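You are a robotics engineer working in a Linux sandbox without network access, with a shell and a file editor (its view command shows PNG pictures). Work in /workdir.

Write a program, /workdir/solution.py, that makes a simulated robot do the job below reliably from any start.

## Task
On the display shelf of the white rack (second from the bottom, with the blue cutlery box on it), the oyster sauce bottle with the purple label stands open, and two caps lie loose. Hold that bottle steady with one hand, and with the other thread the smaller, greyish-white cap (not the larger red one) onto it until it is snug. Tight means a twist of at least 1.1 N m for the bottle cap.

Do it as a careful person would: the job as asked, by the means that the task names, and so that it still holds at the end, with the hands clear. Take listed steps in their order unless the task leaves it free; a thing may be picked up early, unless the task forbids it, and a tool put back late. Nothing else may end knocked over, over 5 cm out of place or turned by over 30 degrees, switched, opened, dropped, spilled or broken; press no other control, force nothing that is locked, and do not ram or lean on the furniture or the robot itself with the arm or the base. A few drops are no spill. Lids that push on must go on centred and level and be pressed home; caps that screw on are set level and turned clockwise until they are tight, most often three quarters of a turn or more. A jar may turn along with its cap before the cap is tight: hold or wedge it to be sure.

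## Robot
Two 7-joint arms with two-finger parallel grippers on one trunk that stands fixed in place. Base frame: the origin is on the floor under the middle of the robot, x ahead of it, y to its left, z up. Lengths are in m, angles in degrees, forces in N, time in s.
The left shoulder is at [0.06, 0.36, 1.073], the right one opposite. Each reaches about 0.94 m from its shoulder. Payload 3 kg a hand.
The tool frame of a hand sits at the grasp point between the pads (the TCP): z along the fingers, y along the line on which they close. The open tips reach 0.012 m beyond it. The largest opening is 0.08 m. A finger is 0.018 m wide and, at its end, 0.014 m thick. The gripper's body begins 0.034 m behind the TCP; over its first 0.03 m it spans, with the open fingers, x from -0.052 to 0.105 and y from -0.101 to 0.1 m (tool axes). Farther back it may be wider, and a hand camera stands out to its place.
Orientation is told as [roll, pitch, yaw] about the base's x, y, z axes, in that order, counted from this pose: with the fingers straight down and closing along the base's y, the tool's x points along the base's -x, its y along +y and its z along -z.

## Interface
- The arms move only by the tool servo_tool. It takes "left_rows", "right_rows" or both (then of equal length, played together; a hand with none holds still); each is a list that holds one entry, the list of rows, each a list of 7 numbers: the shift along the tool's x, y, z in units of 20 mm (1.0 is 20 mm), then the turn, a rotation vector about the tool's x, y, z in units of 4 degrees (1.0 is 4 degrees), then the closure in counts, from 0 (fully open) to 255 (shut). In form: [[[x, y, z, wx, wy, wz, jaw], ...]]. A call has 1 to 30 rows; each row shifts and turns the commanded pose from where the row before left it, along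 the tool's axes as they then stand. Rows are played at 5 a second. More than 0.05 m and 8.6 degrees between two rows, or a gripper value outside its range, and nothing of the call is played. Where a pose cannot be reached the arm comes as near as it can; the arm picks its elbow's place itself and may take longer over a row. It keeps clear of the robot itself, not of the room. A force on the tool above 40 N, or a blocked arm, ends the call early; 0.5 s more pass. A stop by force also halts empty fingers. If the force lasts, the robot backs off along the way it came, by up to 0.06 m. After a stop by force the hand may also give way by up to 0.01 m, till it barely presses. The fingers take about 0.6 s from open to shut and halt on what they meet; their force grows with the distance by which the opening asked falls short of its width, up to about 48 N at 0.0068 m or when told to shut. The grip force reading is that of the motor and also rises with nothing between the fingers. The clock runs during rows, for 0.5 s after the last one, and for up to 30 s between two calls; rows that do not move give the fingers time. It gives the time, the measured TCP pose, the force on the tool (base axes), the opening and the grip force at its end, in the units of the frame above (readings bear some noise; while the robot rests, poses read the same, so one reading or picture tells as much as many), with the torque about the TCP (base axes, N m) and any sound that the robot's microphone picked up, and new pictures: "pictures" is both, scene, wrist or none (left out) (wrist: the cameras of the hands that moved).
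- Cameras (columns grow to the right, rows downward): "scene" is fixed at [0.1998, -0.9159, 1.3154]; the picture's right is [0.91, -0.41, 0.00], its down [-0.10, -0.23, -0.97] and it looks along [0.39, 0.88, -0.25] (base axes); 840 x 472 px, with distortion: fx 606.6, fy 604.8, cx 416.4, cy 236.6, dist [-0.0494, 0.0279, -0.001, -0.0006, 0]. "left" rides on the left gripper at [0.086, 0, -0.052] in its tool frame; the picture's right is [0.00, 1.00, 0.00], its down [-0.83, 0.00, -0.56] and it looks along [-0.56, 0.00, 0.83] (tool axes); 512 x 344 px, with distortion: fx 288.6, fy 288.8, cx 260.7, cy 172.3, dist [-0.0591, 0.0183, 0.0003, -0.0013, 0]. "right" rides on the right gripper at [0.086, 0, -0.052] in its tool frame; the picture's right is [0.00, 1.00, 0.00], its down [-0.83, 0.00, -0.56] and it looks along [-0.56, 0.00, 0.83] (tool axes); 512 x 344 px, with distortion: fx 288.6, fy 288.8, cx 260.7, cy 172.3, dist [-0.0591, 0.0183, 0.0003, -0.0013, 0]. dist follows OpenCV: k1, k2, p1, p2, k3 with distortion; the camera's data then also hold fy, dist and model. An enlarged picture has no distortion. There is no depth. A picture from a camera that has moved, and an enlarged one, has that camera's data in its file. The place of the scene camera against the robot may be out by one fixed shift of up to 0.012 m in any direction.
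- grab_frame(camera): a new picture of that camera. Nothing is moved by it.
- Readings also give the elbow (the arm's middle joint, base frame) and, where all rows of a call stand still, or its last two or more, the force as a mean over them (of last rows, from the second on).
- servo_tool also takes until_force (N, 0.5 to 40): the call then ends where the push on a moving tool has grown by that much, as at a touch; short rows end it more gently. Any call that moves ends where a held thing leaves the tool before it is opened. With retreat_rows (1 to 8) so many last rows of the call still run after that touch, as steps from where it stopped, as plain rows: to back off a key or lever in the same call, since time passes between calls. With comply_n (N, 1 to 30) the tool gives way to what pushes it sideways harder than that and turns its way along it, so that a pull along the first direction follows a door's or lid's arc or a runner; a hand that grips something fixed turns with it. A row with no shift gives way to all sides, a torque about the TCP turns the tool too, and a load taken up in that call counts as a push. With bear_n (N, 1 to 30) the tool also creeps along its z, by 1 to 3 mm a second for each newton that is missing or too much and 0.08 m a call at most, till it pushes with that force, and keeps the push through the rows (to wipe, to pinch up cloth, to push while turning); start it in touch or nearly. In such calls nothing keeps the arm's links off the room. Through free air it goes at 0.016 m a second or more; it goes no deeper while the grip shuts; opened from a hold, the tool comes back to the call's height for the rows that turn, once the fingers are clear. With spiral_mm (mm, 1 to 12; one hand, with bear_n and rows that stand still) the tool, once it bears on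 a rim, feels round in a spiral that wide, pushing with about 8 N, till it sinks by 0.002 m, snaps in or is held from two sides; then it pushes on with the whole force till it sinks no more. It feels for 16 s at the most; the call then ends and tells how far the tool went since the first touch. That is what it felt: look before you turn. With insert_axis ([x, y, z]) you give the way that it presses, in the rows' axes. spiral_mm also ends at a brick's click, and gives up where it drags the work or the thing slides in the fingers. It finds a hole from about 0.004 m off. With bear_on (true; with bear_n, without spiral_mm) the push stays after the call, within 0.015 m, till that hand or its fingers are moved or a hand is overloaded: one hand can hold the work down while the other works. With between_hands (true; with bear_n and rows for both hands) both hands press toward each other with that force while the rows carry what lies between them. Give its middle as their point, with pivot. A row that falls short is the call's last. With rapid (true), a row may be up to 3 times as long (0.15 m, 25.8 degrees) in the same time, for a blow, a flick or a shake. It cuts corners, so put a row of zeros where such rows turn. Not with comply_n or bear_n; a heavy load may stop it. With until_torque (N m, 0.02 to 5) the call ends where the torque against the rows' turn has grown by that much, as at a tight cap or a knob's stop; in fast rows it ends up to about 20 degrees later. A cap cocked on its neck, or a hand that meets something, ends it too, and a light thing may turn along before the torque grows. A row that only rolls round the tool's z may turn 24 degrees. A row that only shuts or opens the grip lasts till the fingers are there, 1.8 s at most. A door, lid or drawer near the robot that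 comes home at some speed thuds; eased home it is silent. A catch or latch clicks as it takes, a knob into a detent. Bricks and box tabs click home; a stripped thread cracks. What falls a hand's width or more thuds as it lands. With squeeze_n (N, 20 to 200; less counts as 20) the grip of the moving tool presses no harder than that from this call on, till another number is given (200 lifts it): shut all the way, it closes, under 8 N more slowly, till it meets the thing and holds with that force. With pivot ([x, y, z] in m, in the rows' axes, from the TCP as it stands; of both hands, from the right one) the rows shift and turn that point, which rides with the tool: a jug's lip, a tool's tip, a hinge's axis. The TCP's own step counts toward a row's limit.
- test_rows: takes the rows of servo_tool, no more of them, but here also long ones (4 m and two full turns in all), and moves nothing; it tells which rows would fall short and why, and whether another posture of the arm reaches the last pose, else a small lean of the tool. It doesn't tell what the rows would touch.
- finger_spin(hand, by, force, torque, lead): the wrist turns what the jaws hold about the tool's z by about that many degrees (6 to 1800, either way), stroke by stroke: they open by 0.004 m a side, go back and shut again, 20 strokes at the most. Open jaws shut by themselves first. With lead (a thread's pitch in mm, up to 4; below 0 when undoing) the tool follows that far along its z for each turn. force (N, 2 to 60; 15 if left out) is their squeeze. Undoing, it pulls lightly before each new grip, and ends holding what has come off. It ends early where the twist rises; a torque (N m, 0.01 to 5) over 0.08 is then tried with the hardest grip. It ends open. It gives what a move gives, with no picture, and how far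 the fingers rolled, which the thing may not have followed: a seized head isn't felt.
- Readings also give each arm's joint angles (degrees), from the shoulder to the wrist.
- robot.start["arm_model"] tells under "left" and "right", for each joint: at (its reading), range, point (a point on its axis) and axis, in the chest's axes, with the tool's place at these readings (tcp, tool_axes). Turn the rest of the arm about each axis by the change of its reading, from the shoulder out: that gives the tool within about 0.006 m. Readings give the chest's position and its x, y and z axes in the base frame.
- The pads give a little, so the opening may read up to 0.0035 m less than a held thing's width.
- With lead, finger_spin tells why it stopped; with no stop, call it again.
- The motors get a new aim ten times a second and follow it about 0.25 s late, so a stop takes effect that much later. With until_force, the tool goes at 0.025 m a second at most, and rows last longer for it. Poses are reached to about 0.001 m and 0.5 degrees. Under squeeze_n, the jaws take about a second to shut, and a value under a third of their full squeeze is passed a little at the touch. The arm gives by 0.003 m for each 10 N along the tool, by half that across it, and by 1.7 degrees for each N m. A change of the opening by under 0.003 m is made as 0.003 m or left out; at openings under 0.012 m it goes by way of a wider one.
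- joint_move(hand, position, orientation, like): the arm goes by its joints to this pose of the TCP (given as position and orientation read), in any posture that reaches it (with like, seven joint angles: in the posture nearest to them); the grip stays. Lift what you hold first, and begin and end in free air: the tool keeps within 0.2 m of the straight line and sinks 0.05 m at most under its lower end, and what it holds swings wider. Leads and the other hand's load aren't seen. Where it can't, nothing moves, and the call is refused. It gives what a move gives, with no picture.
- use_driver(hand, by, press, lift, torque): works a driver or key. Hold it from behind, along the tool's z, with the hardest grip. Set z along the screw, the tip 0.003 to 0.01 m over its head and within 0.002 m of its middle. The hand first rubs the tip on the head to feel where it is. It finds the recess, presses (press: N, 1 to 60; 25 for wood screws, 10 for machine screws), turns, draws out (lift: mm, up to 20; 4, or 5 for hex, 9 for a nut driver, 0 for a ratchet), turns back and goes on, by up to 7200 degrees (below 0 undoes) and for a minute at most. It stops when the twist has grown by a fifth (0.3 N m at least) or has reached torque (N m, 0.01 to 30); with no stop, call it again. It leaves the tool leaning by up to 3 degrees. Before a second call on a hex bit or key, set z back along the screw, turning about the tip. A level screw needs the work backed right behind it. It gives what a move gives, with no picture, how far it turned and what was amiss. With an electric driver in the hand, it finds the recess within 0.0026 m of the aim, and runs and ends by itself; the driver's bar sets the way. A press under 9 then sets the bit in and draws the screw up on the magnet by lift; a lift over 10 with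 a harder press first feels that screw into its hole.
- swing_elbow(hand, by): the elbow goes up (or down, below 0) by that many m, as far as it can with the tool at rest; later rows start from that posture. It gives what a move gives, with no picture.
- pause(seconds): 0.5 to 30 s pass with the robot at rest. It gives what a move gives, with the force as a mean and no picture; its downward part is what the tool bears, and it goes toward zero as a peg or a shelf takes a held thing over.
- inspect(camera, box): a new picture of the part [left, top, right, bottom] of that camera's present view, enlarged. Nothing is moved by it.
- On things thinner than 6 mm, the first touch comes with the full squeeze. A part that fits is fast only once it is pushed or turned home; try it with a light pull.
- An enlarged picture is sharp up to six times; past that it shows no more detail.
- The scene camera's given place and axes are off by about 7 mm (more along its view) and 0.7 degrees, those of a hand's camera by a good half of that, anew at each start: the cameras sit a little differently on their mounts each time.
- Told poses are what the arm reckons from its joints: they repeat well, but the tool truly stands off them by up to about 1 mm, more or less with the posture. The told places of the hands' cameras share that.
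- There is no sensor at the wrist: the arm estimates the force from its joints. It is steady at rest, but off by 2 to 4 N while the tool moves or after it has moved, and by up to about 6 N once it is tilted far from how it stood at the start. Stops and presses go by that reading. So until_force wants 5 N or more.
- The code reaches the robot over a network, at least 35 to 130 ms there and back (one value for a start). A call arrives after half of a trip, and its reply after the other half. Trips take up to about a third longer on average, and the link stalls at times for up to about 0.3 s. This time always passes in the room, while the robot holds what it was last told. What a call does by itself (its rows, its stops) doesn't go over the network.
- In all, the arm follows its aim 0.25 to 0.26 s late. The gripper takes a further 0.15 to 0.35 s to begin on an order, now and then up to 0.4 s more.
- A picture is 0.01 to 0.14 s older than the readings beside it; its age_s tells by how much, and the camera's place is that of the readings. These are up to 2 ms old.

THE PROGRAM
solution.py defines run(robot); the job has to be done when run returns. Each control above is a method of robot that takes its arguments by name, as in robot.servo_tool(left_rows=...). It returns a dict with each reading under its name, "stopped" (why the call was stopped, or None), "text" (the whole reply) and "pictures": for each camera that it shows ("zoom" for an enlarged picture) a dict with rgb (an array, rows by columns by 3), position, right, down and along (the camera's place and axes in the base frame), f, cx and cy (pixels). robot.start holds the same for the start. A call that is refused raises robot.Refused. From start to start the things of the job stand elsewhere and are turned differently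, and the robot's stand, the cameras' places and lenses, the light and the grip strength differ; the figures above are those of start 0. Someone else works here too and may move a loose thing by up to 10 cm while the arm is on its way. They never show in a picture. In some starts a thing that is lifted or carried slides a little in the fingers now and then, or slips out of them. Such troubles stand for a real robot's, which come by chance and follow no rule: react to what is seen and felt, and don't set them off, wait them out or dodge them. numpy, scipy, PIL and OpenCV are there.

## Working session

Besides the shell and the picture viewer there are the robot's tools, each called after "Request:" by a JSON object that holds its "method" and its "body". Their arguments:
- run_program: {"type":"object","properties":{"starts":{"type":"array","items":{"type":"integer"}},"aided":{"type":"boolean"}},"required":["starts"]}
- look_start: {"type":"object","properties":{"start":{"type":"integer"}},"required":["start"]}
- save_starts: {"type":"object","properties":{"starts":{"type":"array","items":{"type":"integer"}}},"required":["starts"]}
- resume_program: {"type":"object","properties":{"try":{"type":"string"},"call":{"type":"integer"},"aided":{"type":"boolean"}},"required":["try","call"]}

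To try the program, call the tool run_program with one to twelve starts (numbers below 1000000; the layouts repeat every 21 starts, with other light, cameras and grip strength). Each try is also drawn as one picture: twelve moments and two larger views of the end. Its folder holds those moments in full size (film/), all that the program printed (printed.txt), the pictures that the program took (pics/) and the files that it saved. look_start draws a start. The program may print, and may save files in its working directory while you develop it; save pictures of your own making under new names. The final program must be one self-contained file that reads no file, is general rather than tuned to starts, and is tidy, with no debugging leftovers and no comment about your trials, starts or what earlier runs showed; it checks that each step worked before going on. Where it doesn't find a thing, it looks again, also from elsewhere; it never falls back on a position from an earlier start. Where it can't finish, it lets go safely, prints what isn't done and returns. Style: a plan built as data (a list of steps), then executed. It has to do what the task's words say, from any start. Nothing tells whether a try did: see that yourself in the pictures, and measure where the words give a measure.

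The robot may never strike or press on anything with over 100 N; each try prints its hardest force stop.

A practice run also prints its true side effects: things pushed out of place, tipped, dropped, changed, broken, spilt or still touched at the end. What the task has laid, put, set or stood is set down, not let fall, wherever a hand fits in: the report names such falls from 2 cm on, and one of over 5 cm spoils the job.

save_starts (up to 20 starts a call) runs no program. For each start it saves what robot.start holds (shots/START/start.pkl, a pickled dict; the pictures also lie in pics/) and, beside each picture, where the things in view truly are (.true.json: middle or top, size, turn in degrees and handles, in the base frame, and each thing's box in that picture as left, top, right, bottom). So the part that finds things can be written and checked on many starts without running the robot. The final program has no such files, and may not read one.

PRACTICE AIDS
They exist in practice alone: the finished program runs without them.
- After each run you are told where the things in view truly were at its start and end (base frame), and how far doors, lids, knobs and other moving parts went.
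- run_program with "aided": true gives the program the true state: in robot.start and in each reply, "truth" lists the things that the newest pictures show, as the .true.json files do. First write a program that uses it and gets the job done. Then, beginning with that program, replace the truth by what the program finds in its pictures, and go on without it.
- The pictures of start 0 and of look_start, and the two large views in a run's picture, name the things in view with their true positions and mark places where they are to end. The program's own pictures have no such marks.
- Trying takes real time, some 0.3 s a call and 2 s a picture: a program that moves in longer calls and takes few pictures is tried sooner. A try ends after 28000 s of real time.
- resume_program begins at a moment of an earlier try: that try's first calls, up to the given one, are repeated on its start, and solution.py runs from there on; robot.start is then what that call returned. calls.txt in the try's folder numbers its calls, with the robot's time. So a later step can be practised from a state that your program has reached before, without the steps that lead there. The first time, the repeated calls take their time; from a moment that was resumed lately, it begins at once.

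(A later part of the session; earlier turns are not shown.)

```bash
cd /workdir && cat src/c_see.py src/d_move.py
```

```text
# ---------------------------------------------------------------- seeing
PAD_CORNER = np.array([0.0115, 0.048, -0.007])   # where an open finger's dark pad meets its white body
PAD_LENGTH = 0.014
TAG_HEIGHTS = (0.77, 1.217)    # heights at which the beams carry green price tags
POST_WIDTH = 0.04
CONE_HEIGHTS, CONE_RADII = (0.089, 0.155), (0.0273, 0.0165)   # the bottle's purple collar
MOUTH_RADIUS = 0.0157
CAP_TOP = 0.184                # height of the capped bottle
TALLEST = 0.27                 # nothing on the shelf is taken to be taller
CAP_TINT = 0.056               # how much more lilac the cap is than the shelf


def blurred(image, sigma):
    return cv2.GaussianBlur(image, (0, 0), sigma)


def mean_seen(values, axis=-1, least=0.5):
    """The mean of the values that are not NaN; NaN where fewer than that share is left."""
    seen = np.isfinite(values)
    count = seen.sum(axis)
    total = np.where(seen, values, 0).sum(axis)
    return np.where(count >= max(1, least * values.shape[axis]), total / np.maximum(count, 1), np.nan)


def climb(score, guess, reach, rounds, count=9):
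    """Searches ever finer grids round guess for the best score; gives that place and its score."""
    best, reach = np.array(guess, float), np.array(reach, float)
    for _ in range(rounds):
        tries = best + np.stack(grid(*[np.linspace(-r, r, count) for r in reach]), -1)
        scores = np.nan_to_num(score(tries), nan=-1e9)
        best, reach, count = tries[scores.argmax()], reach * 2.6 / (count - 1), 7
    return best, scores.max()


class View:
    """One picture, its camera and the colour measures taken from it."""

    def __init__(self, picture, shift=(0, 0, 0), fingers=True):
        self.axes = np.stack([picture[k] for k in ("right", "down", "along")], -1)
        self.place = np.array(picture["position"]) + self.axes @ shift
        self.focus = np.array([picture["f"], picture.get("fy", picture["f"])])
        self.centre = np.array([picture["cx"], picture["cy"]])
        self.dist = np.array(picture.get("dist", np.zeros(5)), float)
        red, green, blue = np.moveaxis(blurred(picture["rgb"].astype(np.float32), 0.8), -1, 0)
        self.all_pixels = np.stack(np.indices(red.shape)[::-1], -1)
        across, down = np.moveaxis((self.all_pixels - self.centre) / self.focus, -1, 0)
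        self.hidden = fingers & (down > 0.24) & (np.abs(across) > 0.3) & (np.abs(across) < 0.45 + 1.1 * down)
        light = (red + green + blue) / 3 + 12
        self.light = np.log(light)
        self.redder, self.bluer = (red - green) / light, (blue - green) / light
        self.lilac = 0.9 * self.bluer + 0.35 * self.redder
        self.purple = np.clip(np.minimum(self.redder, self.bluer) - 0.03, 0, 0.17) / 0.17
        self.glassy = 1.4 - 1.4 * blue / (ndimage.maximum_filter(blue, 21) + 6)   # brown glass passes no blue
        self.tagged = ((green > 0.9 * red) & (green > 1.1 * blue) & (green > 45)
                       & (green - np.minimum(red, blue) > 0.33 * light))

    def pixels(self, points):
        x, y, z = np.moveaxis((points - self.place) @ self.axes, -1, 0)
        z = np.where(z > np.maximum(0.02, 0.6 * np.hypot(x, y)), z, np.nan)
        x, y = x / z, y / z
        k1, k2, p1, p2, _ = self.dist
        r2 = x * x + y * y
        bulge = 1 + k1 * r2 + k2 * r2 * r2
        return self.centre + self.focus * np.stack([x * bulge + 2 * p1 * x * y + p2 * (r2 + 2 * x * x),
                                                    y * bulge + 2 * p2 * x * y + p1 * (r2 + 2 * y * y)], -1)

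    def rays(self, pixels):
        flat = (np.asarray(pixels, float) - self.centre) / self.focus
        flat = cv2.undistortPoints(flat.reshape(-1, 1, 2), np.eye(3), self.dist)[:, 0]
        return np.column_stack([flat, np.ones(len(flat))]) @ self.axes.T

    def at(self, image, pixels):
        column, row = np.moveaxis(np.nan_to_num(pixels, nan=-9), -1, 0)
        return ndimage.map_coordinates(image, [row, column], order=1, cval=np.nan)

    def shows(self, points):
        return np.isfinite(self.sample(self.light, points)).all()

    def hide(self, centres, radii):
        """Marks what lies behind these balls as unseen."""
        offsets = centres - self.place
        touching = np.sqrt(np.maximum((offsets ** 2).sum(-1) - (radii + 0.015) ** 2, 0))
        self.hidden |= (unit(self.rays(self.all_pixels)) @ offsets.T > touching).any(-1).reshape(self.hidden.shape)

    def sample(self, image, points):
        """The image's values at these points of the room; NaN outside it and where the robot hides them."""
        return self.at(np.where(self.hidden, np.nan, image), self.pixels(points))


def mount_shift(picture, pose):
    """How far a hand's camera sits off its told place, in its own axes, judged by the open fingers."""
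    view = View(picture)
    edges = ([(t * UP, Y) for t in np.linspace(0.002, PAD_LENGTH - 0.002, 12)]
             + [(-t * X, Y) for t in np.linspace(0.002, 0.012, 10)]
             + [(PAD_LENGTH * UP + t * Y, -np.sign(t) * UP) for t in (-0.003, -0.002, -0.001, 0.001, 0.0015, 0.002)])
    points, lighter = np.array([np.array([PAD_CORNER + p, way]) * [1, side, 1]
                                for p, way in edges for side in (1, -1)]).swapaxes(0, 1) @ pose[1].T

    def contrast(tries, width):
        moved = pose[0] + points - (tries @ view.axes.T)[:, None]
        light, dark = [view.at(view.light, view.pixels(moved + w * lighter)) for w in (width, -width)]
        return np.nan_to_num(np.minimum(light - dark, 1.0), nan=0.4).mean(-1)

    shift, _ = climb(lambda tries: contrast(tries, 0.0015), [0, 0, 0], [0.01, 0.01, 0.017], 2, 21)
    shift, score = climb(lambda tries: contrast(tries, 0.0004), shift, [0.0015, 0.004, 0.004], 4, 13)
    return shift if score > 0.3 else np.zeros(3)


def find_yaw(views):
    """The way that the rack's depth runs, from the long level edges of its shelves."""
    x, y = np.meshgrid(np.arange(0.1, 1.3, 0.003), np.arange(-1.0, 1.0, 0.003), indexing="ij")
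    yaws = np.arange(-75, 75, 0.25)
    votes = np.zeros(len(yaws))
    for view in views:
        slope = np.stack(np.gradient(view.sample(view.light, np.stack([x, y, SHELF_Z + 0 * x], -1))), -1)
        steep = np.nan_to_num(np.linalg.norm(slope, axis=-1)) > 0.03
        places, ways = np.column_stack([x[steep], y[steep]]), unit(slope[steep])
        lined = [(np.bincount((places @ normal / 0.003 + 600).astype(int), (ways @ normal) ** 5) ** 2).sum()
                 for normal in heading_of(yaws)[:, :2]]
        lined = ndimage.gaussian_filter1d(np.array(lined, float), 1.5)
        votes += lined / (lined.max() + 1)
    return yaws[votes.argmax()]


def find_front(views, yaw):
    """The distance of the rack's front, from the green and yellow price tags on its beams."""
    fronts = np.arange(0.25, 1.2, 0.002)[:, None]
    votes = np.zeros(len(fronts))
    for view in views:
        patches, _ = ndimage.label(ndimage.maximum_filter(view.tagged, 7))
        cut = np.concatenate([patches[0], patches[-1], patches[:, 0], patches[:, -1]])
        pixels = np.argwhere(view.tagged & ~np.isin(patches, cut))[:, ::-1]
        if len(pixels) > 20:
            rays = view.rays(pixels[::len(pixels) // 400 + 1])
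            gap, ahead = fronts - heading_of(yaw) @ view.place, rays @ heading_of(yaw)
            length = np.hypot(ahead, rays[:, 2])
            for z in TAG_HEIGHTS:
                miss = (gap * rays[:, 2] - (z - view.place[2]) * ahead) / length
                near = np.exp(-(miss / (0.008 + 0.016 * ahead / length)) ** 2)
                votes += np.where((gap > 0.05) & (ahead > 0), near, 0).mean(-1)
    return fronts[votes.argmax(), 0] if votes.max() > 0.6 else None


def find_left_post(views, yaw, front):
    """How far to the left the bay ends, from the slots in the two front posts."""
    z, v = np.meshgrid(np.arange(0.6, 1.3, 0.0025), np.arange(-1.4, 1.4, 0.0025), indexing="ij")
    spots = np.stack([front + 0 * v, v, z], -1) @ turn(2, yaw).T
    slotted = 0
    for view in views:
        face = view.sample(view.light, spots)
        plain = np.nan_to_num(face).astype(np.float32)
        slots = np.minimum(*[cv2.morphologyEx(plain, cv2.MORPH_BLACKHAT, np.ones(size)) for size in ((17, 1), (1, 5))])
        slots = np.where(np.isfinite(face), np.minimum(slots, 0.15), np.nan)
        slots = mean_seen(slots.reshape(-1, 20, slots.shape[1]), 1, 0.9)
        seen = np.isfinite(slots)
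        slots = np.where(seen, ndimage.uniform_filter1d(np.nan_to_num(slots), 12), 9)
        lower = np.take_along_axis(np.sort(slots, 0), seen.sum(0)[None] // 3, 0)[0]
        slotted = slotted + np.where(seen.sum(0) >= 4, lower, 0)
    both = slotted + np.interp(v[0] - BAY_WIDTH - POST_WIDTH, v[0], slotted)
    middle = v[0] - (BAY_WIDTH + POST_WIDTH) / 2
    both = np.where(np.abs(middle) < 0.6, both, 0)
    return v[0, both.argmax()] - POST_WIDTH / 2 if both.max() > 0.025 else None


def flanks(heights, radii):
    """Points on a round thing's sides with their outward normals, in the axes sideways, toward the eye, up."""
    return [(side * r * X + z * UP, side * X) for z, r in zip(heights, radii) for side in (1, -1)]


def near_arc(height, radius, outward):
    return [(radius * way + height * UP, 1.3 * outward) for way in heading_of(np.linspace(45, 135, 9))]


def far_arc(height, radius):
    return [(radius * way + height * UP, way + 0.5 * abs(way[1]) * UP) for way in heading_of(np.linspace(180, 360, 16))]


COLLAR_SIDES = np.array(flanks(*[np.interp(np.linspace(0.06, 0.94, 9), (0, 1), ends)
                                 for ends in (CONE_HEIGHTS, CONE_RADII)]))
COLLAR_HEMS = np.array(near_arc(CONE_HEIGHTS[0], CONE_RADII[0], -UP) + near_arc(CONE_HEIGHTS[1], CONE_RADII[1], UP))
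RIM = np.array(far_arc(BOTTLE_HEIGHT, MOUTH_RADIUS) + flanks([0.176, 0.179], [MOUTH_RADIUS] * 2))
CAP_EDGE = np.array(far_arc(CAP_TOP, CAP_RADIUS - 0.001) + flanks([0.174, 0.18], [CAP_RADIUS] * 2)
                    + near_arc(CAP_TOP - CAP_HEIGHT, CAP_RADIUS, -UP))


def outlines(view, mouths, ups, capped):
    """For bottles with these mouths and axes: each image that shows an edge, its points, normals and weight."""
    sideways = unit(np.cross(view.place - mouths, ups))
    axes = np.stack([sideways, np.cross(ups, sideways), ups + 0 * sideways], -2)
    feet = (mouths - BOTTLE_HEIGHT * ups)[..., None, :]
    parts = [(view.purple, COLLAR_SIDES, 0.3), (view.purple, COLLAR_HEMS, 1),
             (-view.glassy, CAP_EDGE, 1) if capped else (view.glassy, RIM, 1)]
    return [(image, feet + edge[:, 0] @ axes, edge[:, 1] @ axes, weight) for image, edge, weight in parts]


def bottle_match(views, mouths, ups, capped):
    """How well bottles with these mouths and axes fit the pictures; 1 is a clear outline all round."""
    matches = []
    for view in views:
        reach = 0.002 + 0.008 * np.linalg.norm(view.place - mouths, axis=-1)[:, None, None]
        steps = [view.sample(image, points - reach * normals) - view.sample(image, points + reach * normals)
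                 for image, points, normals, _ in outlines(view, mouths, ups, capped)]
        matches.append(mean_seen(np.clip(np.concatenate(steps, -1), -0.3, 1), least=0.4))
    return np.nan_to_num(mean_seen(np.array(matches), 0, 0.3))


def fit_bottle(views, mouth, up, doubts, capped):
    """The bottle's mouth and axis from the exact edges of its outline, given them within a few mm.

    The doubts tell how far off may be: its place, its height, its tilt and the pictures' columns.
    """
    doubts = np.repeat(doubts, [2, 1, 2, 1])
    change = np.zeros(6)

    def placed(view, change):
        return outlines(view, mouth + change[:3], unit(up + [*change[3:5], 0]), capped)

    for reach in (0.006, 0.004, 0.003):
        edges = []
        for view in views:
            steps = np.linspace(-1, 1, 31) * (reach + 0.006 * np.linalg.norm(view.place - mouth))
            for image, points, normals, trust in placed(view, change):
                profile = view.sample(image, points[:, None] + steps[:, None] * normals[:, None])
                fall = np.maximum(-np.gradient(np.nan_to_num(profile), axis=-1), 0) ** 2 + 1e-12
                edge = points + (fall @ steps / fall.sum(-1))[:, None] * normals
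                pixels = view.pixels(edge)
                across = unit(view.pixels(edge + 0.001 * normals) - pixels)
                weight = np.clip(profile[:, :5].mean(-1) - profile[:, -5:].mean(-1), 0, 1) * np.isfinite(profile).all(-1)
                edges.append((pixels, across * trust * weight[:, None]))

        def misses(change):
            seen = [view.pixels(points) + [change[5], 0] for view in views for _, points, _, _ in placed(view, change)]
            off = [((now - pixels) * across).sum(-1) for now, (pixels, across) in zip(seen, edges)]
            return np.nan_to_num(np.concatenate(off + [change / doubts]))

        change = optimize.least_squares(misses, change, x_scale=doubts, loss="soft_l1", f_scale=1.5, max_nfev=12).x
    return mouth + change[:3], unit(up + [*change[3:5], 0])


def best_bottle(views, mouths, ups, capped, least):
    """Which of these mouths and axes the bottle has; None if none matches that well."""
    collar = [view.sample(view.purple, mouths - 0.042 * ups + 0.018 * unit((view.place - mouths) * [1, 1, 0]))
              for view in views]
    likely = np.nan_to_num(mean_seen(np.array(collar), 0, 0.3)) > least / 2
    mouths, ups = mouths[likely], ups[likely]
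    matches = bottle_match(views, mouths, ups, capped) if likely.any() else np.zeros(1)
    return (mouths[matches.argmax()], ups[matches.argmax()]) if matches.max() > least else None


def find_bottle(views, rack, capped=False):
    """The foot of the bottle that stands on the shelf, or None."""
    u, v = grid(np.arange(0, BAY_DEPTH, 0.003), np.arange(-BAY_WIDTH, 0, 0.003))
    mouths = rack.world(np.column_stack([u, v, SHELF_Z + BOTTLE_HEIGHT + 0 * u]))
    rough = best_bottle(views, mouths, np.tile(UP, (len(u), 1)), capped, 0.3)
    return rough and fit_bottle(views, *rough, (0.02, 0.0002, 0.0002, 0.01), capped)[0] * [1, 1, 0] + SHELF_Z * UP


def find_held_bottle(views, grip, mouth, capped):
    """The mouth and axis of the bottle that is held at the point grip with its mouth about there, or None."""
    span = np.arange(-0.036, 0.037, 0.003)
    mouths = mouth + np.column_stack(grid(span, span, span[:-6]))
    rough = best_bottle(views, mouths, unit(mouths - grip), capped, 0.2)
    return rough and fit_bottle(views, *rough, (0.02, 0.01, 0.1, 5.0), capped)


def plain_pixels(view, rack):
    """The pixels that are neither much darker than the shelf nor strongly coloured."""
    u, v = grid(np.arange(0.01, BAY_DEPTH, 0.02), np.arange(-BAY_WIDTH, 0, 0.02))
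    shelf = view.pixels(rack.world(np.column_stack([u, v, SHELF_Z + 0 * u])))
    light, redder, bluer = [blurred(image, 1.2) - np.nanmedian(np.append(view.at(image, shelf), image.mean()))
                            for image in (view.light, view.redder, view.bluer)]
    return (np.abs(redder) < 0.13) & (bluer > -0.12) & (bluer < 0.26) & (light > -0.75)


def above_row(image):
    """By how much each pixel exceeds what is usual to its left and right."""
    return image - ndimage.median_filter(image[:, ::4], (1, 25)).repeat(4, 1)[:, :image.shape[1]]


def solid(marks, gaps, halo):
    """Marked pixels with gaps that wide filled, and with thin lines and a halo left out."""
    marks = marks.astype(np.float32)
    for step, size in ((cv2.MORPH_CLOSE, gaps), (cv2.MORPH_OPEN, 7), (cv2.MORPH_ERODE, 2 * halo + 1)):
        marks = cv2.morphologyEx(marks, step, np.ones((size, size)))
    return marks


def things_in(view, rack):
    """The pixels that surely show something other than bare shelf or wall, and those that may show a white thing."""
    light = blurred(view.light, 1.3)
    sharp = np.hypot(*np.gradient(light - blurred(view.light, 4.0)))
    things = (~plain_pixels(view, rack) | (sharp > max(0.016, 3.5 * np.median(sharp)))
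              | (above_row(blurred(view.lilac, 1.6)) > 0.6 * CAP_TINT))
    return solid(things, 9, 1), solid(things | (above_row(light) > 0.09), 15, 2)


def find_clutter(views, rack, foot):
    """The cells of the bay that other things than the bottle may fill: columns over what surely stands there."""
    cells = rack.cells()
    points = rack.world(cells)
    seen, filled, other = np.zeros((3,) + rack.GRID_SHAPE)
    for view in views:
        eye = rack.local(view.place)
        entry = eye + (cells - eye) * (eye[0] / (eye[0] - cells[..., :1]))
        through_bay = (entry[..., 1] < -0.01) & (entry[..., 1] > 0.01 - BAY_WIDTH) & (entry[..., 2] < CEILING_Z - 0.01)
        sure, likely = things_in(view, rack)
        thing = np.concatenate([view.sample(sure, points[:, :, :4]), view.sample(likely, points[:, :, 4:])], -1)
        thing[~through_bay] = np.nan
        rays = unit(points - view.place)
        for centre, radius in zip(*bottle_balls(foot)):
            thing[(np.linalg.norm(np.cross(centre - view.place, rays), axis=-1) < radius + 0.016) & (thing > 0)] = 2
        seen, filled, other = seen + (thing >= 0), filled + (thing > 0.7), other + (np.abs(thing - 1) < 0.3)
    depth, height = cells[..., 0], cells[..., 2] - SHELF_Z
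    taken = (other > 0) & (seen - filled <= (seen >= 5) * (height < 0.12))
    taken &= (depth > 0.01) & (depth < BAY_DEPTH - 0.04) & (height < TALLEST)
    taken &= np.linalg.norm((points - foot)[..., :2], axis=-1) > 0.04
    standing = ndimage.binary_opening(taken[:, :, :4].any(-1), np.ones((2, 2)))
    for level in range(taken.shape[2]):
        taken[:, :, level] = taken[:, :, level:level + 4].any(-1)
    return np.logical_and.accumulate(taken, -1) & standing[..., None]


def find_cap(views, rack, near=None):
    """The place of the grey cap on the shelf, or None. It is a disc more lilac than the shelf all round it."""
    cell = 0.003 if near is None else 0.0015
    low, high = ([-0.02, -BAY_WIDTH], [BAY_DEPTH, 0]) if near is None else rack.local(near)[:2] + [[-0.16], [0.16]]
    u, v = np.meshgrid(*map(np.arange, low, high, [cell] * 2), indexing="ij")
    local = np.stack([u, v, SHELF_Z + CAP_HEIGHT / 2 + 0 * u], -1)
    spots = rack.world(local)
    steps = np.arange(-round(0.04 / cell), round(0.04 / cell) + 1) * cell
    radius, angle = np.hypot(steps, steps[:, None]), np.arctan2(steps, steps[:, None])
    ring = (radius > CAP_RADIUS + 0.004) & (radius < CAP_RADIUS + 0.017)
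    shapes = [radius < CAP_RADIUS] + [ring & (np.cos(angle - way) > 0.5) for way in np.arange(6) * np.pi / 3]
    votes = np.zeros(spots.shape[:2])
    for view in views:
        plain = ndimage.minimum_filter(plain_pixels(view, rack), 5).astype(np.float32)
        plain = np.nan_to_num(view.sample(plain, spots)) * (local[..., 0] > 0.01)
        tint = np.nan_to_num(view.sample(view.lilac, spots))
        share, total = [np.array([cv2.filter2D(image, -1, shape / shape.sum(), borderType=cv2.BORDER_CONSTANT)
                                  for shape in shapes]) for image in (plain, plain * tint)]
        tints = np.where(share > 0.5, total / np.maximum(share, 0.5), np.nan)
        rises = np.where(share[0] > 0.75, tints[0] - tints[1:], np.nan) / CAP_TINT
        match = mean_seen(np.minimum(rises, 2.4 - rises), 0) - (np.fmax.reduce(rises) - np.fmin.reduce(rises)) / 2
        votes += np.nan_to_num(np.maximum(match, -0.2))
    votes = blurred(votes, 0.002 / cell)
    best = np.unravel_index(votes.argmax(), votes.shape)
    return spots[best] * [1, 1, 0] + SHELF_Z * UP if votes[best] > 0.3 + 0.1 * len(views) else None


# ---------------------------------------------------------------- driving the robot
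ROW_SHIFT, ROW_TURN, MOST_ROWS = 0.02, 4.0, 30


class Hands:
    """The robot's controls, with the newest readings and each gripper's present order."""

    def __init__(self, robot):
        self.robot = robot
        self.now = dict(robot.start)
        self.jaw = {"left": 0, "right": 0}

    def call(self, control, **arguments):
        try:
            reply = getattr(self.robot, control)(**arguments)
        except self.robot.Refused as refusal:
            raise Trouble(f"{control} was refused: {refusal}") from refusal
        self.now.update(reply)
        return reply

    def pose(self, hand):
        return np.array(self.now[hand + "_position"]), axes_of(self.now[hand + "_orientation"])

    def posture(self, hand):
        return np.array(self.now[hand + "_joint angles"])

    def gap(self, hand):
        return self.now[hand + "_finger_gap"]

    def torque(self, hand):
        return np.array(self.now[hand + "_torque"])

    def play(self, hand, rows, **options):
        """Plays rows without their jaw values; tells why the tool was stopped, if it was."""
        rows = [[float(value) for value in row] + [self.jaw[hand]] for row in rows]
        for first in range(0, len(rows), MOST_ROWS):
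            stopped = self.call("servo_tool", **{hand + "_rows": [rows[first:first + MOST_ROWS]]}, **options)["stopped"]
            if stopped:
                return stopped
        return None

    def move(self, hand, poses, step=0.02, **options):
        """Moves the tool through poses in straight legs."""
        trail = [self.pose(hand)]
        trail += sweep(trail + list(poses), step)
        return self.play(hand, [[*r0.T @ (p1 - p0) / ROW_SHIFT, *np.degrees(rotvec(r0.T @ r1)) / ROW_TURN]
                                for (p0, r0), (p1, r1) in zip(trail, trail[1:])], **options)

    def roll(self, hand, degrees, step=20.0, rests=0, **options):
        """Turns the tool about its own axis, clockwise as it looks."""
        count = int(abs(degrees) / step) + 1
        return self.play(hand, [[0] * 5 + [degrees / count / ROW_TURN]] * count + [[0] * 6] * rests, **options)

    def settle(self):
        """Gives fingers that have lost their hold the time to show it."""
        self.call("pause", seconds=1)

    def open(self, hand, gap=FULL_GAP):
        self.jaw[hand] = int(round(255 * (1 - gap / FULL_GAP)))
        self.play(hand, np.zeros((4, 6)))

    def release(self, hand, gap=FULL_GAP):
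        """Opens by degrees, so that what was held does not go along with a finger."""
        held = self.gap(hand)
        for width in (held - 0.0005, held + 0.0035, held + 0.0085, gap):
            self.open(hand, np.clip(width, 0, gap))

    def shut(self, hand, squeeze=200):
        self.jaw[hand] = 255
        self.play(hand, np.zeros((6, 6)), squeeze_n=squeeze)

    def jump(self, arm, path):
        """Goes by the joints along a path of postures, in short legs; tells whether the arm kept to it."""
        for start, end in zip(path, path[1:]):
            for like in np.linspace(start, end, int(np.abs(end - start).max() / 30) + 2)[1:]:
                place, axes = arm.tool(like)
                try:
                    stopped = self.call("joint_move", hand=arm.hand, position=place.tolist(),
                                        orientation=orientation_of(axes), like=like.tolist())["stopped"]
                except Trouble:
                    return False
                if stopped:
                    raise Trouble(stopped)
                if np.linalg.norm(arm.balls(self.posture(arm.hand)) - arm.balls(like), axis=-1).max() > 0.05:
                    return False
        return True
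```

```bash
cd /workdir && sed -n 1,330p src/e_job.py
```

```text
# ---------------------------------------------------------------- the steps of the job
HIGH, LOW = (1.2, 72), (0.93, 45)      # height and dip of a hand that looks into the bay
STATIONS = [(hand, side * across, level) for hand, side in (("left", 1), ("right", -1))
            for across, level in ((0.08, HIGH), (0.25, HIGH), (0.42, HIGH), (0.44, LOW), (0.12, LOW), (0.33, LOW))]
GAPS = {"neck": (0.027, 0.036), "body": (0.046, 0.057), "cap": (0.033, 0.042)}
SLID = 0.00065                         # the pads give this much more once the neck has slid half off them
NEAR_SHELF, WELL_ON_SHELF = -0.09, 0.045   # how far into the rack the bottle is
WRIST_SWEEP = (-185.0, 95.0)           # the part of the last joint's range that is used for turning
# Heights of the TCP over the mouth: at which the cap is moved about, and at least when it lands on the rim.
CLEAR_OF_RIM, ON_RIM = 0.025, 0.011
ENTERED = 0.006                        # a cap that sinks this far past the rim is over the neck
# Offsets at which the cap is tried on the mouth. The fingers centre it along y, so they reach farther along x.
HOPS = sorted(([x + 0.00065 * (y != 0), y] for x, y in zip(*grid(0.0013 * np.arange(-4, 5), [0, 0.0011, -0.0011]))),
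              key=lambda hop: np.hypot(hop[0], 1.5 * hop[1]))
HOP_ROUNDS = [[HOPS[0], [0.0045, 0], [-0.0045, 0]]] + [HOPS[:1] + HOPS[k:k + 4] for k in range(1, len(HOPS), 4)]
TIGHT, WELL_TIGHT, AMPLY_TIGHT = 1.1, 1.2, 1.4   # N m
CAPPED_GRIP = 0.004                    # the capped bottle is taken this much higher than the open one


def angle_between(a, b):
    return np.degrees(np.arctan2(np.linalg.norm(np.cross(a, b)), a @ b))


def swing_onto(a, b):
    """The shortest rotation that turns the direction a into b."""
    return from_rotvec(np.cross(a, b) / np.sinc(angle_between(a, b) / 180))


class Job:
    """What is known about the room and the work so far, and the steps that do the work."""

    def __init__(self, robot):
        self.hands = Hands(robot)
        self.arms = {hand: Arm(hand, robot.start) for hand in OTHER}
        pictures = robot.start["pictures"]
        self.shifts = {hand: mount_shift(pictures[hand], self.hands.pose(hand)) for hand in OTHER}
        self.views = [View(pictures[hand], self.shifts[hand]) for hand in OTHER]
        self.scene = View(pictures["scene"], fingers=False)
        self.rack = self.planner = self.team = self.worker = self.holder = None
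        self.foot = self.cap = None            # where the bottle and the cap were found on the shelf
        self.home = None                       # where the bottle stood when it was first taken
        self.bottle_is = self.cap_is = "on the shelf"
        self.in_holder = None                  # the bottle's mouth and axis in the holder's tool frame
        self.firm_gap = None                   # the worker's opening when it took the bottle
        self.cap_way = None
        self.way_back = []                     # poses by which the worker came to where it is
        self.surveys = 0

    # ------------------------------------------------------------ moving and looking
    def look(self, hand):
        return View(self.hands.call("grab_frame", camera=hand)["pictures"][hand], self.shifts[hand])

    def holds(self, hand, part):
        return GAPS[part][0] < self.hands.gap(hand) < GAPS[part][1]

    def holds_top(self):
        return self.holds(self.worker, "neck") or self.holds(self.worker, "cap")

    def capped(self):
        return self.cap_is == "on the bottle"

    def mouth(self):
        """The held bottle's mouth and axis."""
        place, axes = self.hands.pose(self.holder)
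        return place + axes @ self.in_holder[0], axes @ self.in_holder[1]

    def note_mouth(self, mouth, up):
        place, axes = self.hands.pose(self.holder)
        self.in_holder = (mouth - place) @ axes, up @ axes

    def body(self, hand):
        return self.planner.body(hand, self.hands.posture(hand))

    def obstacles(self, hand):
        """The other arm, and the bottle if that arm holds it."""
        if self.bottle_is == "in the holder":
            return joined(self.body(OTHER[hand]), bottle_balls(self.mouth()[0] - BOTTLE_HEIGHT * UP))
        return self.body(OTHER[hand])

    def path(self, hand, q, avoid=None):
        return self.planner.route(hand, self.hands.posture(hand), q, avoid or self.obstacles(hand))

    def travel(self, hand, goals):
        """Goes by the joints to the first of these postures that has a route; gives its number.

        Wherever the arm strays from the route, that is planned anew.
        """
        for number, goal in enumerate(goals):
            for _ in range(5):
                path = self.path(hand, goal)
                if path is None:
                    break
                if self.hands.jump(self.arms[hand], path):
                    return number
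        raise Trouble(f"the {hand} arm has no clear way")

    def steer(self, hand, poses):
        """Swings the elbow to where the arm goes best along these poses; gives that way's score."""
        poses = [self.hands.pose(hand)] + poses
        rise, score = self.planner.elbow_swing(hand, self.hands.posture(hand), poses, self.body(OTHER[hand]))
        if rise:
            self.hands.call("swing_elbow", hand=hand, by=float(rise))
        return score

    def glide(self, hand, poses, step=0.02, slack=0.006):
        """Moves the tool through poses in straight legs and makes sure that it got to the last."""
        for legs in (poses, poses[-1:]):
            stopped = self.hands.move(hand, legs, step)
            if stopped:
                raise Trouble(stopped)
            if np.linalg.norm(self.hands.pose(hand)[0] - poses[-1][0]) < slack:
                return
        raise Trouble(f"the {hand} hand fell short of its aim")

    def check_way(self, poses):
        if self.steer(self.worker, poses) < -0.1:
            raise Trouble(f"the way of the {self.worker} arm is not clear")

    def advance(self, poses, step=0.02):
        """Moves the worker through these poses, keeping note of the way back."""
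        for number, pose in enumerate(poses, 1):
            self.check_way(poses[number - 1:])
            self.way_back.insert(0, self.hands.pose(self.worker))
            self.glide(self.worker, [pose], step, 0.006 if number == len(poses) else 0.015)

    def withdraw(self):
        """Takes the worker back the way it came."""
        while self.way_back:
            self.steer(self.worker, self.way_back)
            self.glide(self.worker, self.way_back[:1], slack=0.015)
            del self.way_back[0]

    def stand_off(self, hand):
        """Draws an open hand straight back from the bottle."""
        self.glide(hand, [backed(self.hands.pose(hand), STAND_OFF)], slack=0.03)

    def take_stock(self):
        """After a setback, notes what is no longer between the fingers; tells whether the work can go on."""
        self.hands.settle()
        if self.worker and not self.holds_top():
            self.hands.open(self.worker)
            if self.cap_is == "in the worker":
                self.cap_is = "on the shelf"
            if self.bottle_is == "in the worker":
                q, pose = self.hands.posture(self.worker), self.hands.pose(self.worker)
                self.bottle_is = "on the shelf" if self.rack.local(pose[0])[0] > 0 else "lost"
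                self.way_back = self.planner.retreat(self.worker, q, pose, self.team.carry.poses[3:]).poses
        if self.bottle_is == "in the holder" and not self.holds(self.holder, "body"):
            self.bottle_is = "lost"
        return self.bottle_is != "lost"

    def tour(self, hands):
        """Pictures of the bay from stations before it; each new tour stands a little elsewhere."""
        aside = (0, 0.07, -0.07)[self.surveys % 3]
        self.surveys += 1
        views = []
        for hand, across, (height, dip) in sorted(STATIONS, key=lambda station: station[0] != self.worker):
            hand = hand if hand in hands else OTHER[hand]
            spot = self.rack.axes @ [self.rack.origin @ self.rack.axes[:, 0] - 0.1, across + aside, height]
            path = self.planner.station(hand, self.hands.posture(hand), spot, dip, self.obstacles(hand))
            if path:
                self.hands.jump(self.arms[hand], path)
                if np.linalg.norm(self.hands.pose(hand)[0] - self.arms[hand].tool(path[-1])[0]) < 0.02:
                    views.append(self.look(hand))
                    views[-1].hide(*self.obstacles(hand))
        if len(views) < 2:
            raise Trouble("there is no room to look at the shelf")
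        return views

    def wrist_room(self, way):
        """How far the worker's wrist can still roll: clockwise for way 1, back for way -1."""
        mirror = self.arms[self.worker].mirror
        return mirror * (WRIST_SWEEP[int(way * mirror > 0)] - self.hands.posture(self.worker)[6])

    def roll_into_line(self):
        """How far the worker has to roll clockwise to close along the holder's fingers."""
        return (bearing(self.hands.pose(self.worker)[1][:, 1]) - bearing(self.hands.pose(self.holder)[1][:, 2])) % 180

    # ------------------------------------------------------------ finding
    def find_rack(self):
        yaw = find_yaw(self.views)
        front = find_front(self.views + [self.scene], yaw)
        if front is None:
            for hand in OTHER:
                place, axes = self.hands.pose(hand)
                self.glide(hand, [(place - 0.04 * X, axes @ turn(2, -25 * self.arms[hand].mirror))])
                self.views.append(self.look(hand))
            raise Trouble("the rack's front was not seen")
        self.rack = Rack(yaw, front, 5.0)
        self.planner = Planner(self.arms, self.rack)

    def back_off(self):
        """Draws each hand straight away from the rack till it has room to move freely."""
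        for hand in OTHER:
            q, (place, axes) = self.hands.posture(hand), self.hands.pose(hand)
            way = [(place - by * self.rack.axes[:, 0], axes) for by in np.arange(0, 0.13, 0.02)]
            trail, _ = self.arms[hand].follow(q, way)
            best = np.minimum(self.planner.score(hand, trail[1:], self.obstacles(hand)), 1.3).argmax()
            if best:
                self.glide(hand, [way[best]])

    def survey(self):
        self.stand_back()
        views = self.tour(OTHER)
        yaw = find_yaw(views + self.views)
        front = find_front(views, yaw)
        left = None if front is None else find_left_post(views + [self.scene], yaw, front)
        if left is None:
            raise Trouble("the rack's posts were not seen")
        rack = Rack(yaw, front, left)
        self.foot, self.cap = find_bottle(views, rack), find_cap(views, rack)
        if self.foot is None or self.cap is None:
            raise Trouble(f"the {'bottle' if self.foot is None else 'grey cap'} was not seen on the shelf")
        rack.fill(find_clutter(views, rack, self.foot), self.cap)
        self.rack, self.planner = rack, Planner(self.arms, rack)

    # ------------------------------------------------------------ the bottle
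    def take_places(self):
        team = None
        for enough in np.arange(0.56, 0.3, -0.02):
            team = self.planner.teamwork(self.foot, self.cap, team)
            if team and team.score > enough:
                break
        if team is None:
            raise Trouble("no way was found to bring the bottle out")
        self.team, self.worker, self.holder = team, team.worker, team.holder
        goals = {self.holder: team.hold.trail[-1], self.worker: team.carry.entry.trail[-1]}
        holder_first = (self.path(self.holder, goals[self.holder])
                        and self.path(self.worker, goals[self.worker], self.planner.body(self.holder, goals[self.holder])))
        for hand in goals if holder_first else reversed(goals):
            self.travel(hand, [goals[hand]])

    def reach_bottle(self):
        """Goes up to the bottle's neck in short stages, looking each time whether it still stands there."""
        poses, foot = self.team.carry.poses, None
        way_in = self.team.carry.entry.poses[::-1] + [backed(poses[0], 0.05)]
        self.steer(self.worker, way_in + poses)
        for stage in sweep(way_in, 0.06, 20):
            self.advance([stage])
            distance = np.linalg.norm(stage[0] - poses[0][0])
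            view = self.look(self.worker) if distance < 0.3 else None
            seen = view and find_bottle([view], self.rack)
            if seen is None:
                continue
            if np.linalg.norm(seen - self.foot) < 0.018 + 0.06 * distance:
                foot = seen if distance < 0.15 else foot
            elif view.shows(seen + np.outer(CONE_HEIGHTS, UP)):
                raise Trouble("the bottle is no longer where it was")
        if foot is None:
            raise Trouble("the bottle was not seen from near by")
        self.shift_carry(foot)
        self.advance([backed(poses[0], 0.04), poses[0]], 0.01)

    def shift_carry(self, foot):
        """Shifts the bottle's way to begin at this foot, for as many of its legs as the arm's reach allows."""
        poses, q = self.team.carry.poses, self.hands.posture(self.worker)
        for count in range(len(poses) - 1, 1, -1):
            shifted = [(place + foot - self.foot, axes) for place, axes in poses[:count]] + poses[count:]
            if self.planner.run(self.worker, q, [self.hands.pose(self.worker)] + shifted)[1] > LEAST:
                break
        poses[:], self.foot = shifted, foot

    def grip_top(self):
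        """Shuts the worker's fingers on the bottle's neck, or on the cap once that is on it."""
        self.hands.shut(self.worker)
        if not self.holds(self.worker, "cap" if self.capped() else "neck"):
            self.hands.release(self.worker)
            raise Trouble("the fingers did not get the top of the bottle")
        self.bottle_is, self.way_back, self.firm_gap = "in the worker", [], self.hands.gap(self.worker)

    def lift_bottle(self, grip):
        self.grip_top()
        self.glide(self.worker, [raised(grip, LIFT)], 0.005)

    def set_bottle_down(self):
        pose = self.hands.pose(self.worker)
        self.hands.move(self.worker, [raised(pose, SHELF_Z + NECK_GRIP - 0.012 - pose[0][2])], 0.002, until_force=8)
        self.hands.release(self.worker)

    def retake_bottle(self):
        """Stands the bottle down, looks where it is and takes it anew."""
        self.set_bottle_down()
        place, axes = self.hands.pose(self.worker)
        self.glide(self.worker, [backed((place, axes), 0.06)], 0.01, slack=0.03)
        foot = find_bottle([self.look(self.worker)], self.rack, self.capped())
        if foot is None or np.linalg.norm((foot - place)[:2]) > 0.06:
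            raise Trouble("the bottle slipped from the fingers")
        grip = self.top_grip((foot + NECK_GRIP * UP - PAD_AHEAD * axes[:, 2], axes))
        self.glide(self.worker, [backed(grip, 0.04), grip], 0.01)
        self.lift_bottle(grip)

    def top_grip(self, pose):
        return raised(pose, CAPPED_GRIP * self.capped())

    def slid(self):
        return self.firm_gap - self.hands.gap(self.worker) > SLID

    def carry_on(self, poses, count):
        """Takes the bottle through the first few poses of this way, or as far as it stays in the fingers."""
        self.check_way(poses)
        try:
            self.glide(self.worker, poses[:count], 0.01 if count == 1 else 0.02, 0.006 if count == len(poses) else 0.015)
        except Trouble:
            self.hands.settle()
            if not self.slid():
                raise

    def carry(self, outward):
        """Carries the bottle to the bench or back, in short stages while it is near the shelf.

        Whenever it has slid in the fingers, it is stood down well within the shelf's edge and taken anew.
        """
        poses = [self.top_grip(pose) for pose in self.team.carry.poses[1:]]
        stages = poses[:1] + sweep(poses, 0.05, 15)
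        places = np.array([place for place, _ in stages])
        depths = self.rack.local(places)[:, 0]
        at = np.linalg.norm(places - self.hands.pose(self.worker)[0], axis=-1).argmin()
        for _ in range(len(stages) + 24):
            ahead = range(at + 1, len(stages)) if outward else range(at - 1, -1, -1)
            if not ahead:
                return
            if not self.slid():
                count = next(n for n, k in enumerate(ahead, 1) if depths[k] > NEAR_SHELF or k == ahead[-1])
                self.carry_on([stages[k] for k in ahead], count)
                at = ahead[count - 1]
                continue
            safe = max((k for k in range(at + 1) if depths[k] > WELL_ON_SHELF), default=0)
            if safe < at and self.holds_top():
```

```bash
cd /workdir && sed -n 330,630p src/e_job.py
```

```text
            if safe < at and self.holds_top():
                self.glide(self.worker, [raised(pose, LIFT) for pose in stages[safe:at + 1][::-1]], 0.01, slack=0.015)
                at = safe
            self.retake_bottle()
        raise Trouble("the bottle keeps sliding in the fingers")

    def bring_bottle(self):
        self.lift_bottle(self.team.carry.poses[0])
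        self.home = self.foot if self.home is None else self.home
        self.carry(outward=True)
        if not self.holds_top():
            raise Trouble("the bottle slipped from the fingers")

    def hand_over(self):
        grip, wait = self.team.hold.poses
        self.steer(self.holder, [grip])
        stopped = self.hands.move(self.holder, [grip], 0.01)
        if not stopped:
            self.hands.shut(self.holder)
        if not self.holds(self.holder, "body"):
            self.hands.release(self.holder)
            self.glide(self.holder, [wait], slack=0.03)
            raise Trouble(stopped or "the holding hand did not get the bottle")
        self.note_mouth(self.team.bench + BOTTLE_HEIGHT * UP, UP)
        self.hands.release(self.worker)
        self.bottle_is, self.way_back = "in the holder", [backed(self.hands.pose(self.worker), STAND_OFF)]

    def hover(self, height):
        """Brings the upright worker over the held bottle."""
        mouth = self.team.bench + BOTTLE_HEIGHT * UP
        place, axes = self.hands.pose(self.worker)
        if axes[2, 2] > -0.98 or np.linalg.norm(place - mouth) > 0.13:
            self.withdraw()
            screws = self.planner.screwing(self.worker, self.team.bench, self.body(self.holder))
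            self.travel(self.worker, [screw.q for screw in screws])
        place, axes = self.hands.pose(self.worker)
        axes = swing_onto(axes[:, 2], -UP) @ axes
        self.glide(self.worker, [(place * [1, 1, 0] + (mouth + height) * UP, axes), (mouth + height * UP, axes)], 0.01)
        self.way_back = []

    def true_up(self):
        """Measures the held bottle from four sides and has the holder stand it upright at the bench."""
        if self.bottle_is != "in the holder":
            return
        aim, height = self.team.bench + BOTTLE_HEIGHT * UP, HOVER
        for _ in range(4):
            self.hover(height)
            views = []
            for share in (None, 1 / 3, 1 / 2, 1):
                self.hands.roll(self.worker, self.wrist_room(1) if share is None else share * self.wrist_room(-1), rests=2)
                views.append(self.look(self.worker))
            place, axes = self.hands.pose(self.holder)
            seen = find_held_bottle(views, place + PAD_AHEAD * axes[:, 2], self.mouth()[0], self.capped())
            if seen is None:
                height += 0.015
                continue
            self.note_mouth(*seen)
            mouth, up = seen
            if angle_between(up, UP) < 3 and np.linalg.norm(mouth - aim) < 0.005:
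                return
            swing = swing_onto(up, UP)
            self.glide(self.holder, [(aim - swing @ (mouth - place), swing @ axes)], 0.005)
        raise Trouble("the bottle was not seen upright in the holding hand")

    # ------------------------------------------------------------ the cap
    def lay_cap(self):
        """Lays the cap back where it was taken, if the worker holds it."""
        self.withdraw()
        if self.cap_is == "in the worker":
            self.travel(self.worker, [self.cap_way.trail[-1]])
            self.advance(self.cap_way.poses[-2:0:-1])
            self.set_cap_down(self.cap_way.poses[0])

    def lower_to(self, pose, touch):
        """Eases the worker down to this pose, or till it touches with that force."""
        self.advance([raised(pose, 0.012)], 0.01)
        self.hands.move(self.worker, [pose], 0.002, until_force=touch)

    def set_cap_down(self, grip):
        self.lower_to(raised(grip, -0.001), 6)
        self.hands.release(self.worker)
        self.cap_is, self.cap = "on the shelf", grip[0] * [1, 1, 0] + SHELF_Z * UP
        self.withdraw()

    def seek_cap(self):
        """Looks for the cap anew, unless its place is known."""
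        self.lay_cap()
        if self.cap is None:
            self.cap = find_cap(self.tour([self.worker]), self.rack)
        if self.cap is None:
            raise Trouble("the grey cap was not seen on the shelf")

    def reach_cap(self):
        """Goes over the cap and looks at it; gives the pose in which to grip it."""
        cap, self.cap = self.cap, None
        ways = self.planner.any_cap_ways(self.worker, cap, self.obstacles(self.worker))
        self.cap_way = way = ways[self.travel(self.worker, [way.trail[-1] for way in ways])]
        self.steer(self.worker, way.poses[-2::-1])
        self.advance(way.poses[-2:0:-1])
        seen = find_cap([self.look(self.worker)], self.rack, cap)
        if seen is None or np.linalg.norm(seen - cap) > 0.02:
            self.cap = seen
            raise Trouble("the cap is no longer where it was")
        return cap_pose(seen, way.poses[0][1])

    def pinch_cap(self):
        self.hands.shut(self.worker, 20)
        if not self.holds(self.worker, "cap"):
            self.hands.release(self.worker)
            raise Trouble("the fingers did not get the cap")

    def take_cap(self, may_shift=True):
        """Takes the cap after two grips at right angles, which bring it onto the tool's axis.

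        Where there is no room for that, the cap is first shifted to a place nearer the shelf's edge.
        """
        grip = self.reach_cap()
        quarter, nearer = self.cap_way.quarter, None
        if may_shift and not quarter:
            nearer = self.planner.cap_move(self.worker, self.hands.posture(self.worker), grip, self.obstacles(self.worker))
        if nearer is None and grip[1][2, 2] > -0.999:
            raise Trouble("the cap cannot be taken level")
        self.advance([raised(grip, 0.03)], 0.01)
        self.lower_to(grip, 10)
        if quarter:
            self.hands.roll(self.worker, quarter)
            self.pinch_cap()
            self.hands.release(self.worker, 0.06)
            self.hands.roll(self.worker, -quarter)
        self.pinch_cap()
        self.cap_way.poses[0], self.cap_is = grip, "in the worker"
        if nearer is None:
            self.withdraw()
            return
        there = cap_pose(nearer, grip[1])
        self.glide(self.worker, [raised(grip, 0.02)], 0.01)
        self.way_back = [raised(there, 0.035)] + self.cap_way.poses[2:]
        self.glide(self.worker, [raised(there, 0.02)], 0.01)
        self.set_cap_down(there)
        self.take_cap(may_shift=False)

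    def over_mouth(self, height, offset=(0, 0)):
        """The worker's pose on the bottle's axis, this high over the mouth."""
        mouth, up = self.mouth()
        axes = self.hands.pose(self.worker)[1]
        axes = swing_onto(axes[:, 2], -up) @ axes
        return mouth + height * up + axes[:, :2] @ offset, axes

    def touch_down(self, offset):
        """Lowers the cap till it bears on something; gives the TCP's height over the mouth."""
        self.glide(self.worker, [self.over_mouth(CLEAR_OF_RIM, offset)], 0.01)
        self.hands.move(self.worker, [self.over_mouth(-0.004, offset)], 0.002, until_force=6)
        if not self.holds(self.worker, "cap"):
            raise Trouble("the cap slipped from the fingers")
        mouth, up = self.mouth()
        return (self.hands.pose(self.worker)[0] - mouth) @ up

    def set_cap(self):
        """Tries the cap round the middle of the mouth till it sinks well below where it lands on the rim.

        A miss may tilt the bottle in the holder's fingers, so it is measured anew after every few.
        """
        landings = [ON_RIM] * 2
        for offsets in HOP_ROUNDS:
            if not self.holds(self.worker, "cap"):
                raise Trouble("the cap slipped from the fingers")
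            self.true_up()
            self.hands.roll(self.worker, self.roll_into_line())
            self.way_back = [self.over_mouth(HOVER)]
            for offset in offsets:
                landings.append(self.touch_down(offset))
                if landings[-1] < sorted(landings)[-2] - ENTERED:
                    self.cap_is, self.way_back = "on the bottle", []
                    return
                self.glide(self.worker, [self.over_mouth(CLEAR_OF_RIM, offset)], 0.005)
        raise Trouble("the cap does not go over the neck")

    def twist(self):
        """The twist between the hands about the bottle's axis, as the arms read it."""
        return (self.hands.torque(self.worker) - self.hands.torque(self.holder)) @ self.mouth()[1] / 2

    def regrip(self, roll, squeeze):
        """Takes the cap on the bottle anew; gives the twist that is read while the fingers are open."""
        self.hands.release(self.worker, 0.05)
        self.hands.roll(self.worker, roll)
        self.glide(self.worker, [self.over_mouth(0)], 0.005)
        self.hands.roll(self.worker, 2, rests=2)
        idle = self.twist()
        self.hands.shut(self.worker, squeeze)
        if not self.holds(self.worker, "cap"):
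            raise Trouble("the fingers did not get the cap on the bottle")
        return idle

    def run_down(self):
        """Turns the cap clockwise under a light push till it meets its seat."""
        for _ in range(6):
            if self.hands.roll(self.worker, self.wrist_room(1), 10, bear_n=5, until_torque=0.35):
                return
            self.regrip(self.wrist_room(-1), 20)
        raise Trouble("the cap turns without end")

    def tighten(self):
        """Turns the cap in short strokes of the hardest grip, closing along the holder's fingers."""
        peaks = np.zeros(1)
        while len(peaks) < 15 and peaks.max() < AMPLY_TIGHT and (peaks > WELL_TIGHT).sum() < 2 and (peaks > 0.6).sum() < 6:
            rolls = self.roll_into_line() - 27 + np.arange(-360, 361, 180)
            fitting = rolls[(rolls > self.wrist_room(-1) - 5) & (rolls < self.wrist_room(1) - 50)]
            idle = self.regrip(min(fitting, key=abs), 200)
            twists = [0.0]
            while len(twists) < 14 and twists[-1] < AMPLY_TIGHT and self.holds(self.worker, "cap"):
                self.hands.roll(self.worker, 4, rests=2)
                twists.append(self.twist() - idle)
            peaks = np.append(peaks, max(twists))
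        if peaks.max() < TIGHT:
            raise Trouble(f"the twist reached only {peaks.max():.2f} N m")
        print(f"The cap took a twist of {peaks.max():.2f} N m.")

    # ------------------------------------------------------------ putting things back
    def free_worker(self):
        """Lets go of the cap: on the bottle, or else back on the shelf."""
        if self.capped() and self.bottle_is == "in the holder":
            self.hands.release(self.worker)
        self.lay_cap()

    def take_back(self):
        if self.bottle_is != "in the holder":
            return
        grip = self.top_grip(self.team.carry.poses[-1])
        self.travel(self.worker, [self.team.carry.away[-1]])
        self.advance([backed(grip, 0.05), grip], 0.01)
        self.grip_top()
        self.hands.release(self.holder)
        self.stand_off(self.holder)

    def stand_back(self):
        """Stands the bottle where it was taken, if the worker holds it, and draws that hand out of the rack."""
        if self.bottle_is == "in the worker":
            self.carry(outward=False)
            self.set_bottle_down()
            self.bottle_is, self.way_back = "on the shelf", self.team.carry.entry.poses[1:]
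            self.stand_off(self.worker)
            self.views = [self.look(self.worker)]
        self.withdraw()

    def check_bottle(self):
        if self.home is None:
            return
        seen = find_bottle(self.views, self.rack, self.capped())
        if seen is None:
            seen = find_bottle(self.tour(OTHER), self.rack, self.capped())
        if seen is None or np.linalg.norm(seen - self.home) > 0.04:
            raise Trouble("the bottle was not seen standing there")


# Each step: what it does, how, and the step at which to go on if it fails.
WORK = [("find the rack", Job.find_rack, "find the rack"),
        ("draw the hands back from the rack", Job.back_off, None),
        ("find the bottle and the cap", Job.survey, "find the bottle and the cap"),
        ("bring the arms into place", Job.take_places, "find the bottle and the cap"),
        ("reach for the bottle", Job.reach_bottle, "find the bottle and the cap"),
        ("bring the bottle out", Job.bring_bottle, "find the bottle and the cap"),
        ("hold the bottle steady", Job.hand_over, "find the bottle and the cap"),
        ("find the cap", Job.seek_cap, "find the cap"),
        ("pick up the cap", Job.take_cap, "find the cap"),
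        ("set the cap on the bottle", Job.set_cap, "find the cap"),
        ("run the cap down its thread", Job.run_down, None),
        ("tighten the cap", Job.tighten, None)]
TIDYING = [("let go of the cap", Job.free_worker, "let go of the cap"),
           ("hold the bottle upright", Job.true_up, "take the bottle back"),
           ("take the bottle back", Job.take_back, "let go of the cap"),
           ("stand the bottle back", Job.stand_back, "stand the bottle back"),
           ("make sure that the bottle is in its place", Job.check_bottle, None)]
MOST_SETBACKS = 7


def execute(job, steps):
    """Does the steps in their order; gives the names of those that are not done."""
    names = [name for name, _, _ in steps]
    index = setbacks = 0
    while index < len(steps):
        name, action, again = steps[index]
        try:
            action(job)
            index += 1
        except Trouble as trouble:
            print(f"Could not {name}: {trouble}")
            setbacks += 1
            if not job.take_stock() or again is None or setbacks > MOST_SETBACKS:
                break
            index = names.index(again)
    return names[index:]


def run(robot):
    job = Job(robot)
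    undone = execute(job, WORK) + execute(job, TIDYING)
    print("Not done: " + "; ".join(undone) if undone else "The cap is tight and the bottle stands in its place.")
```

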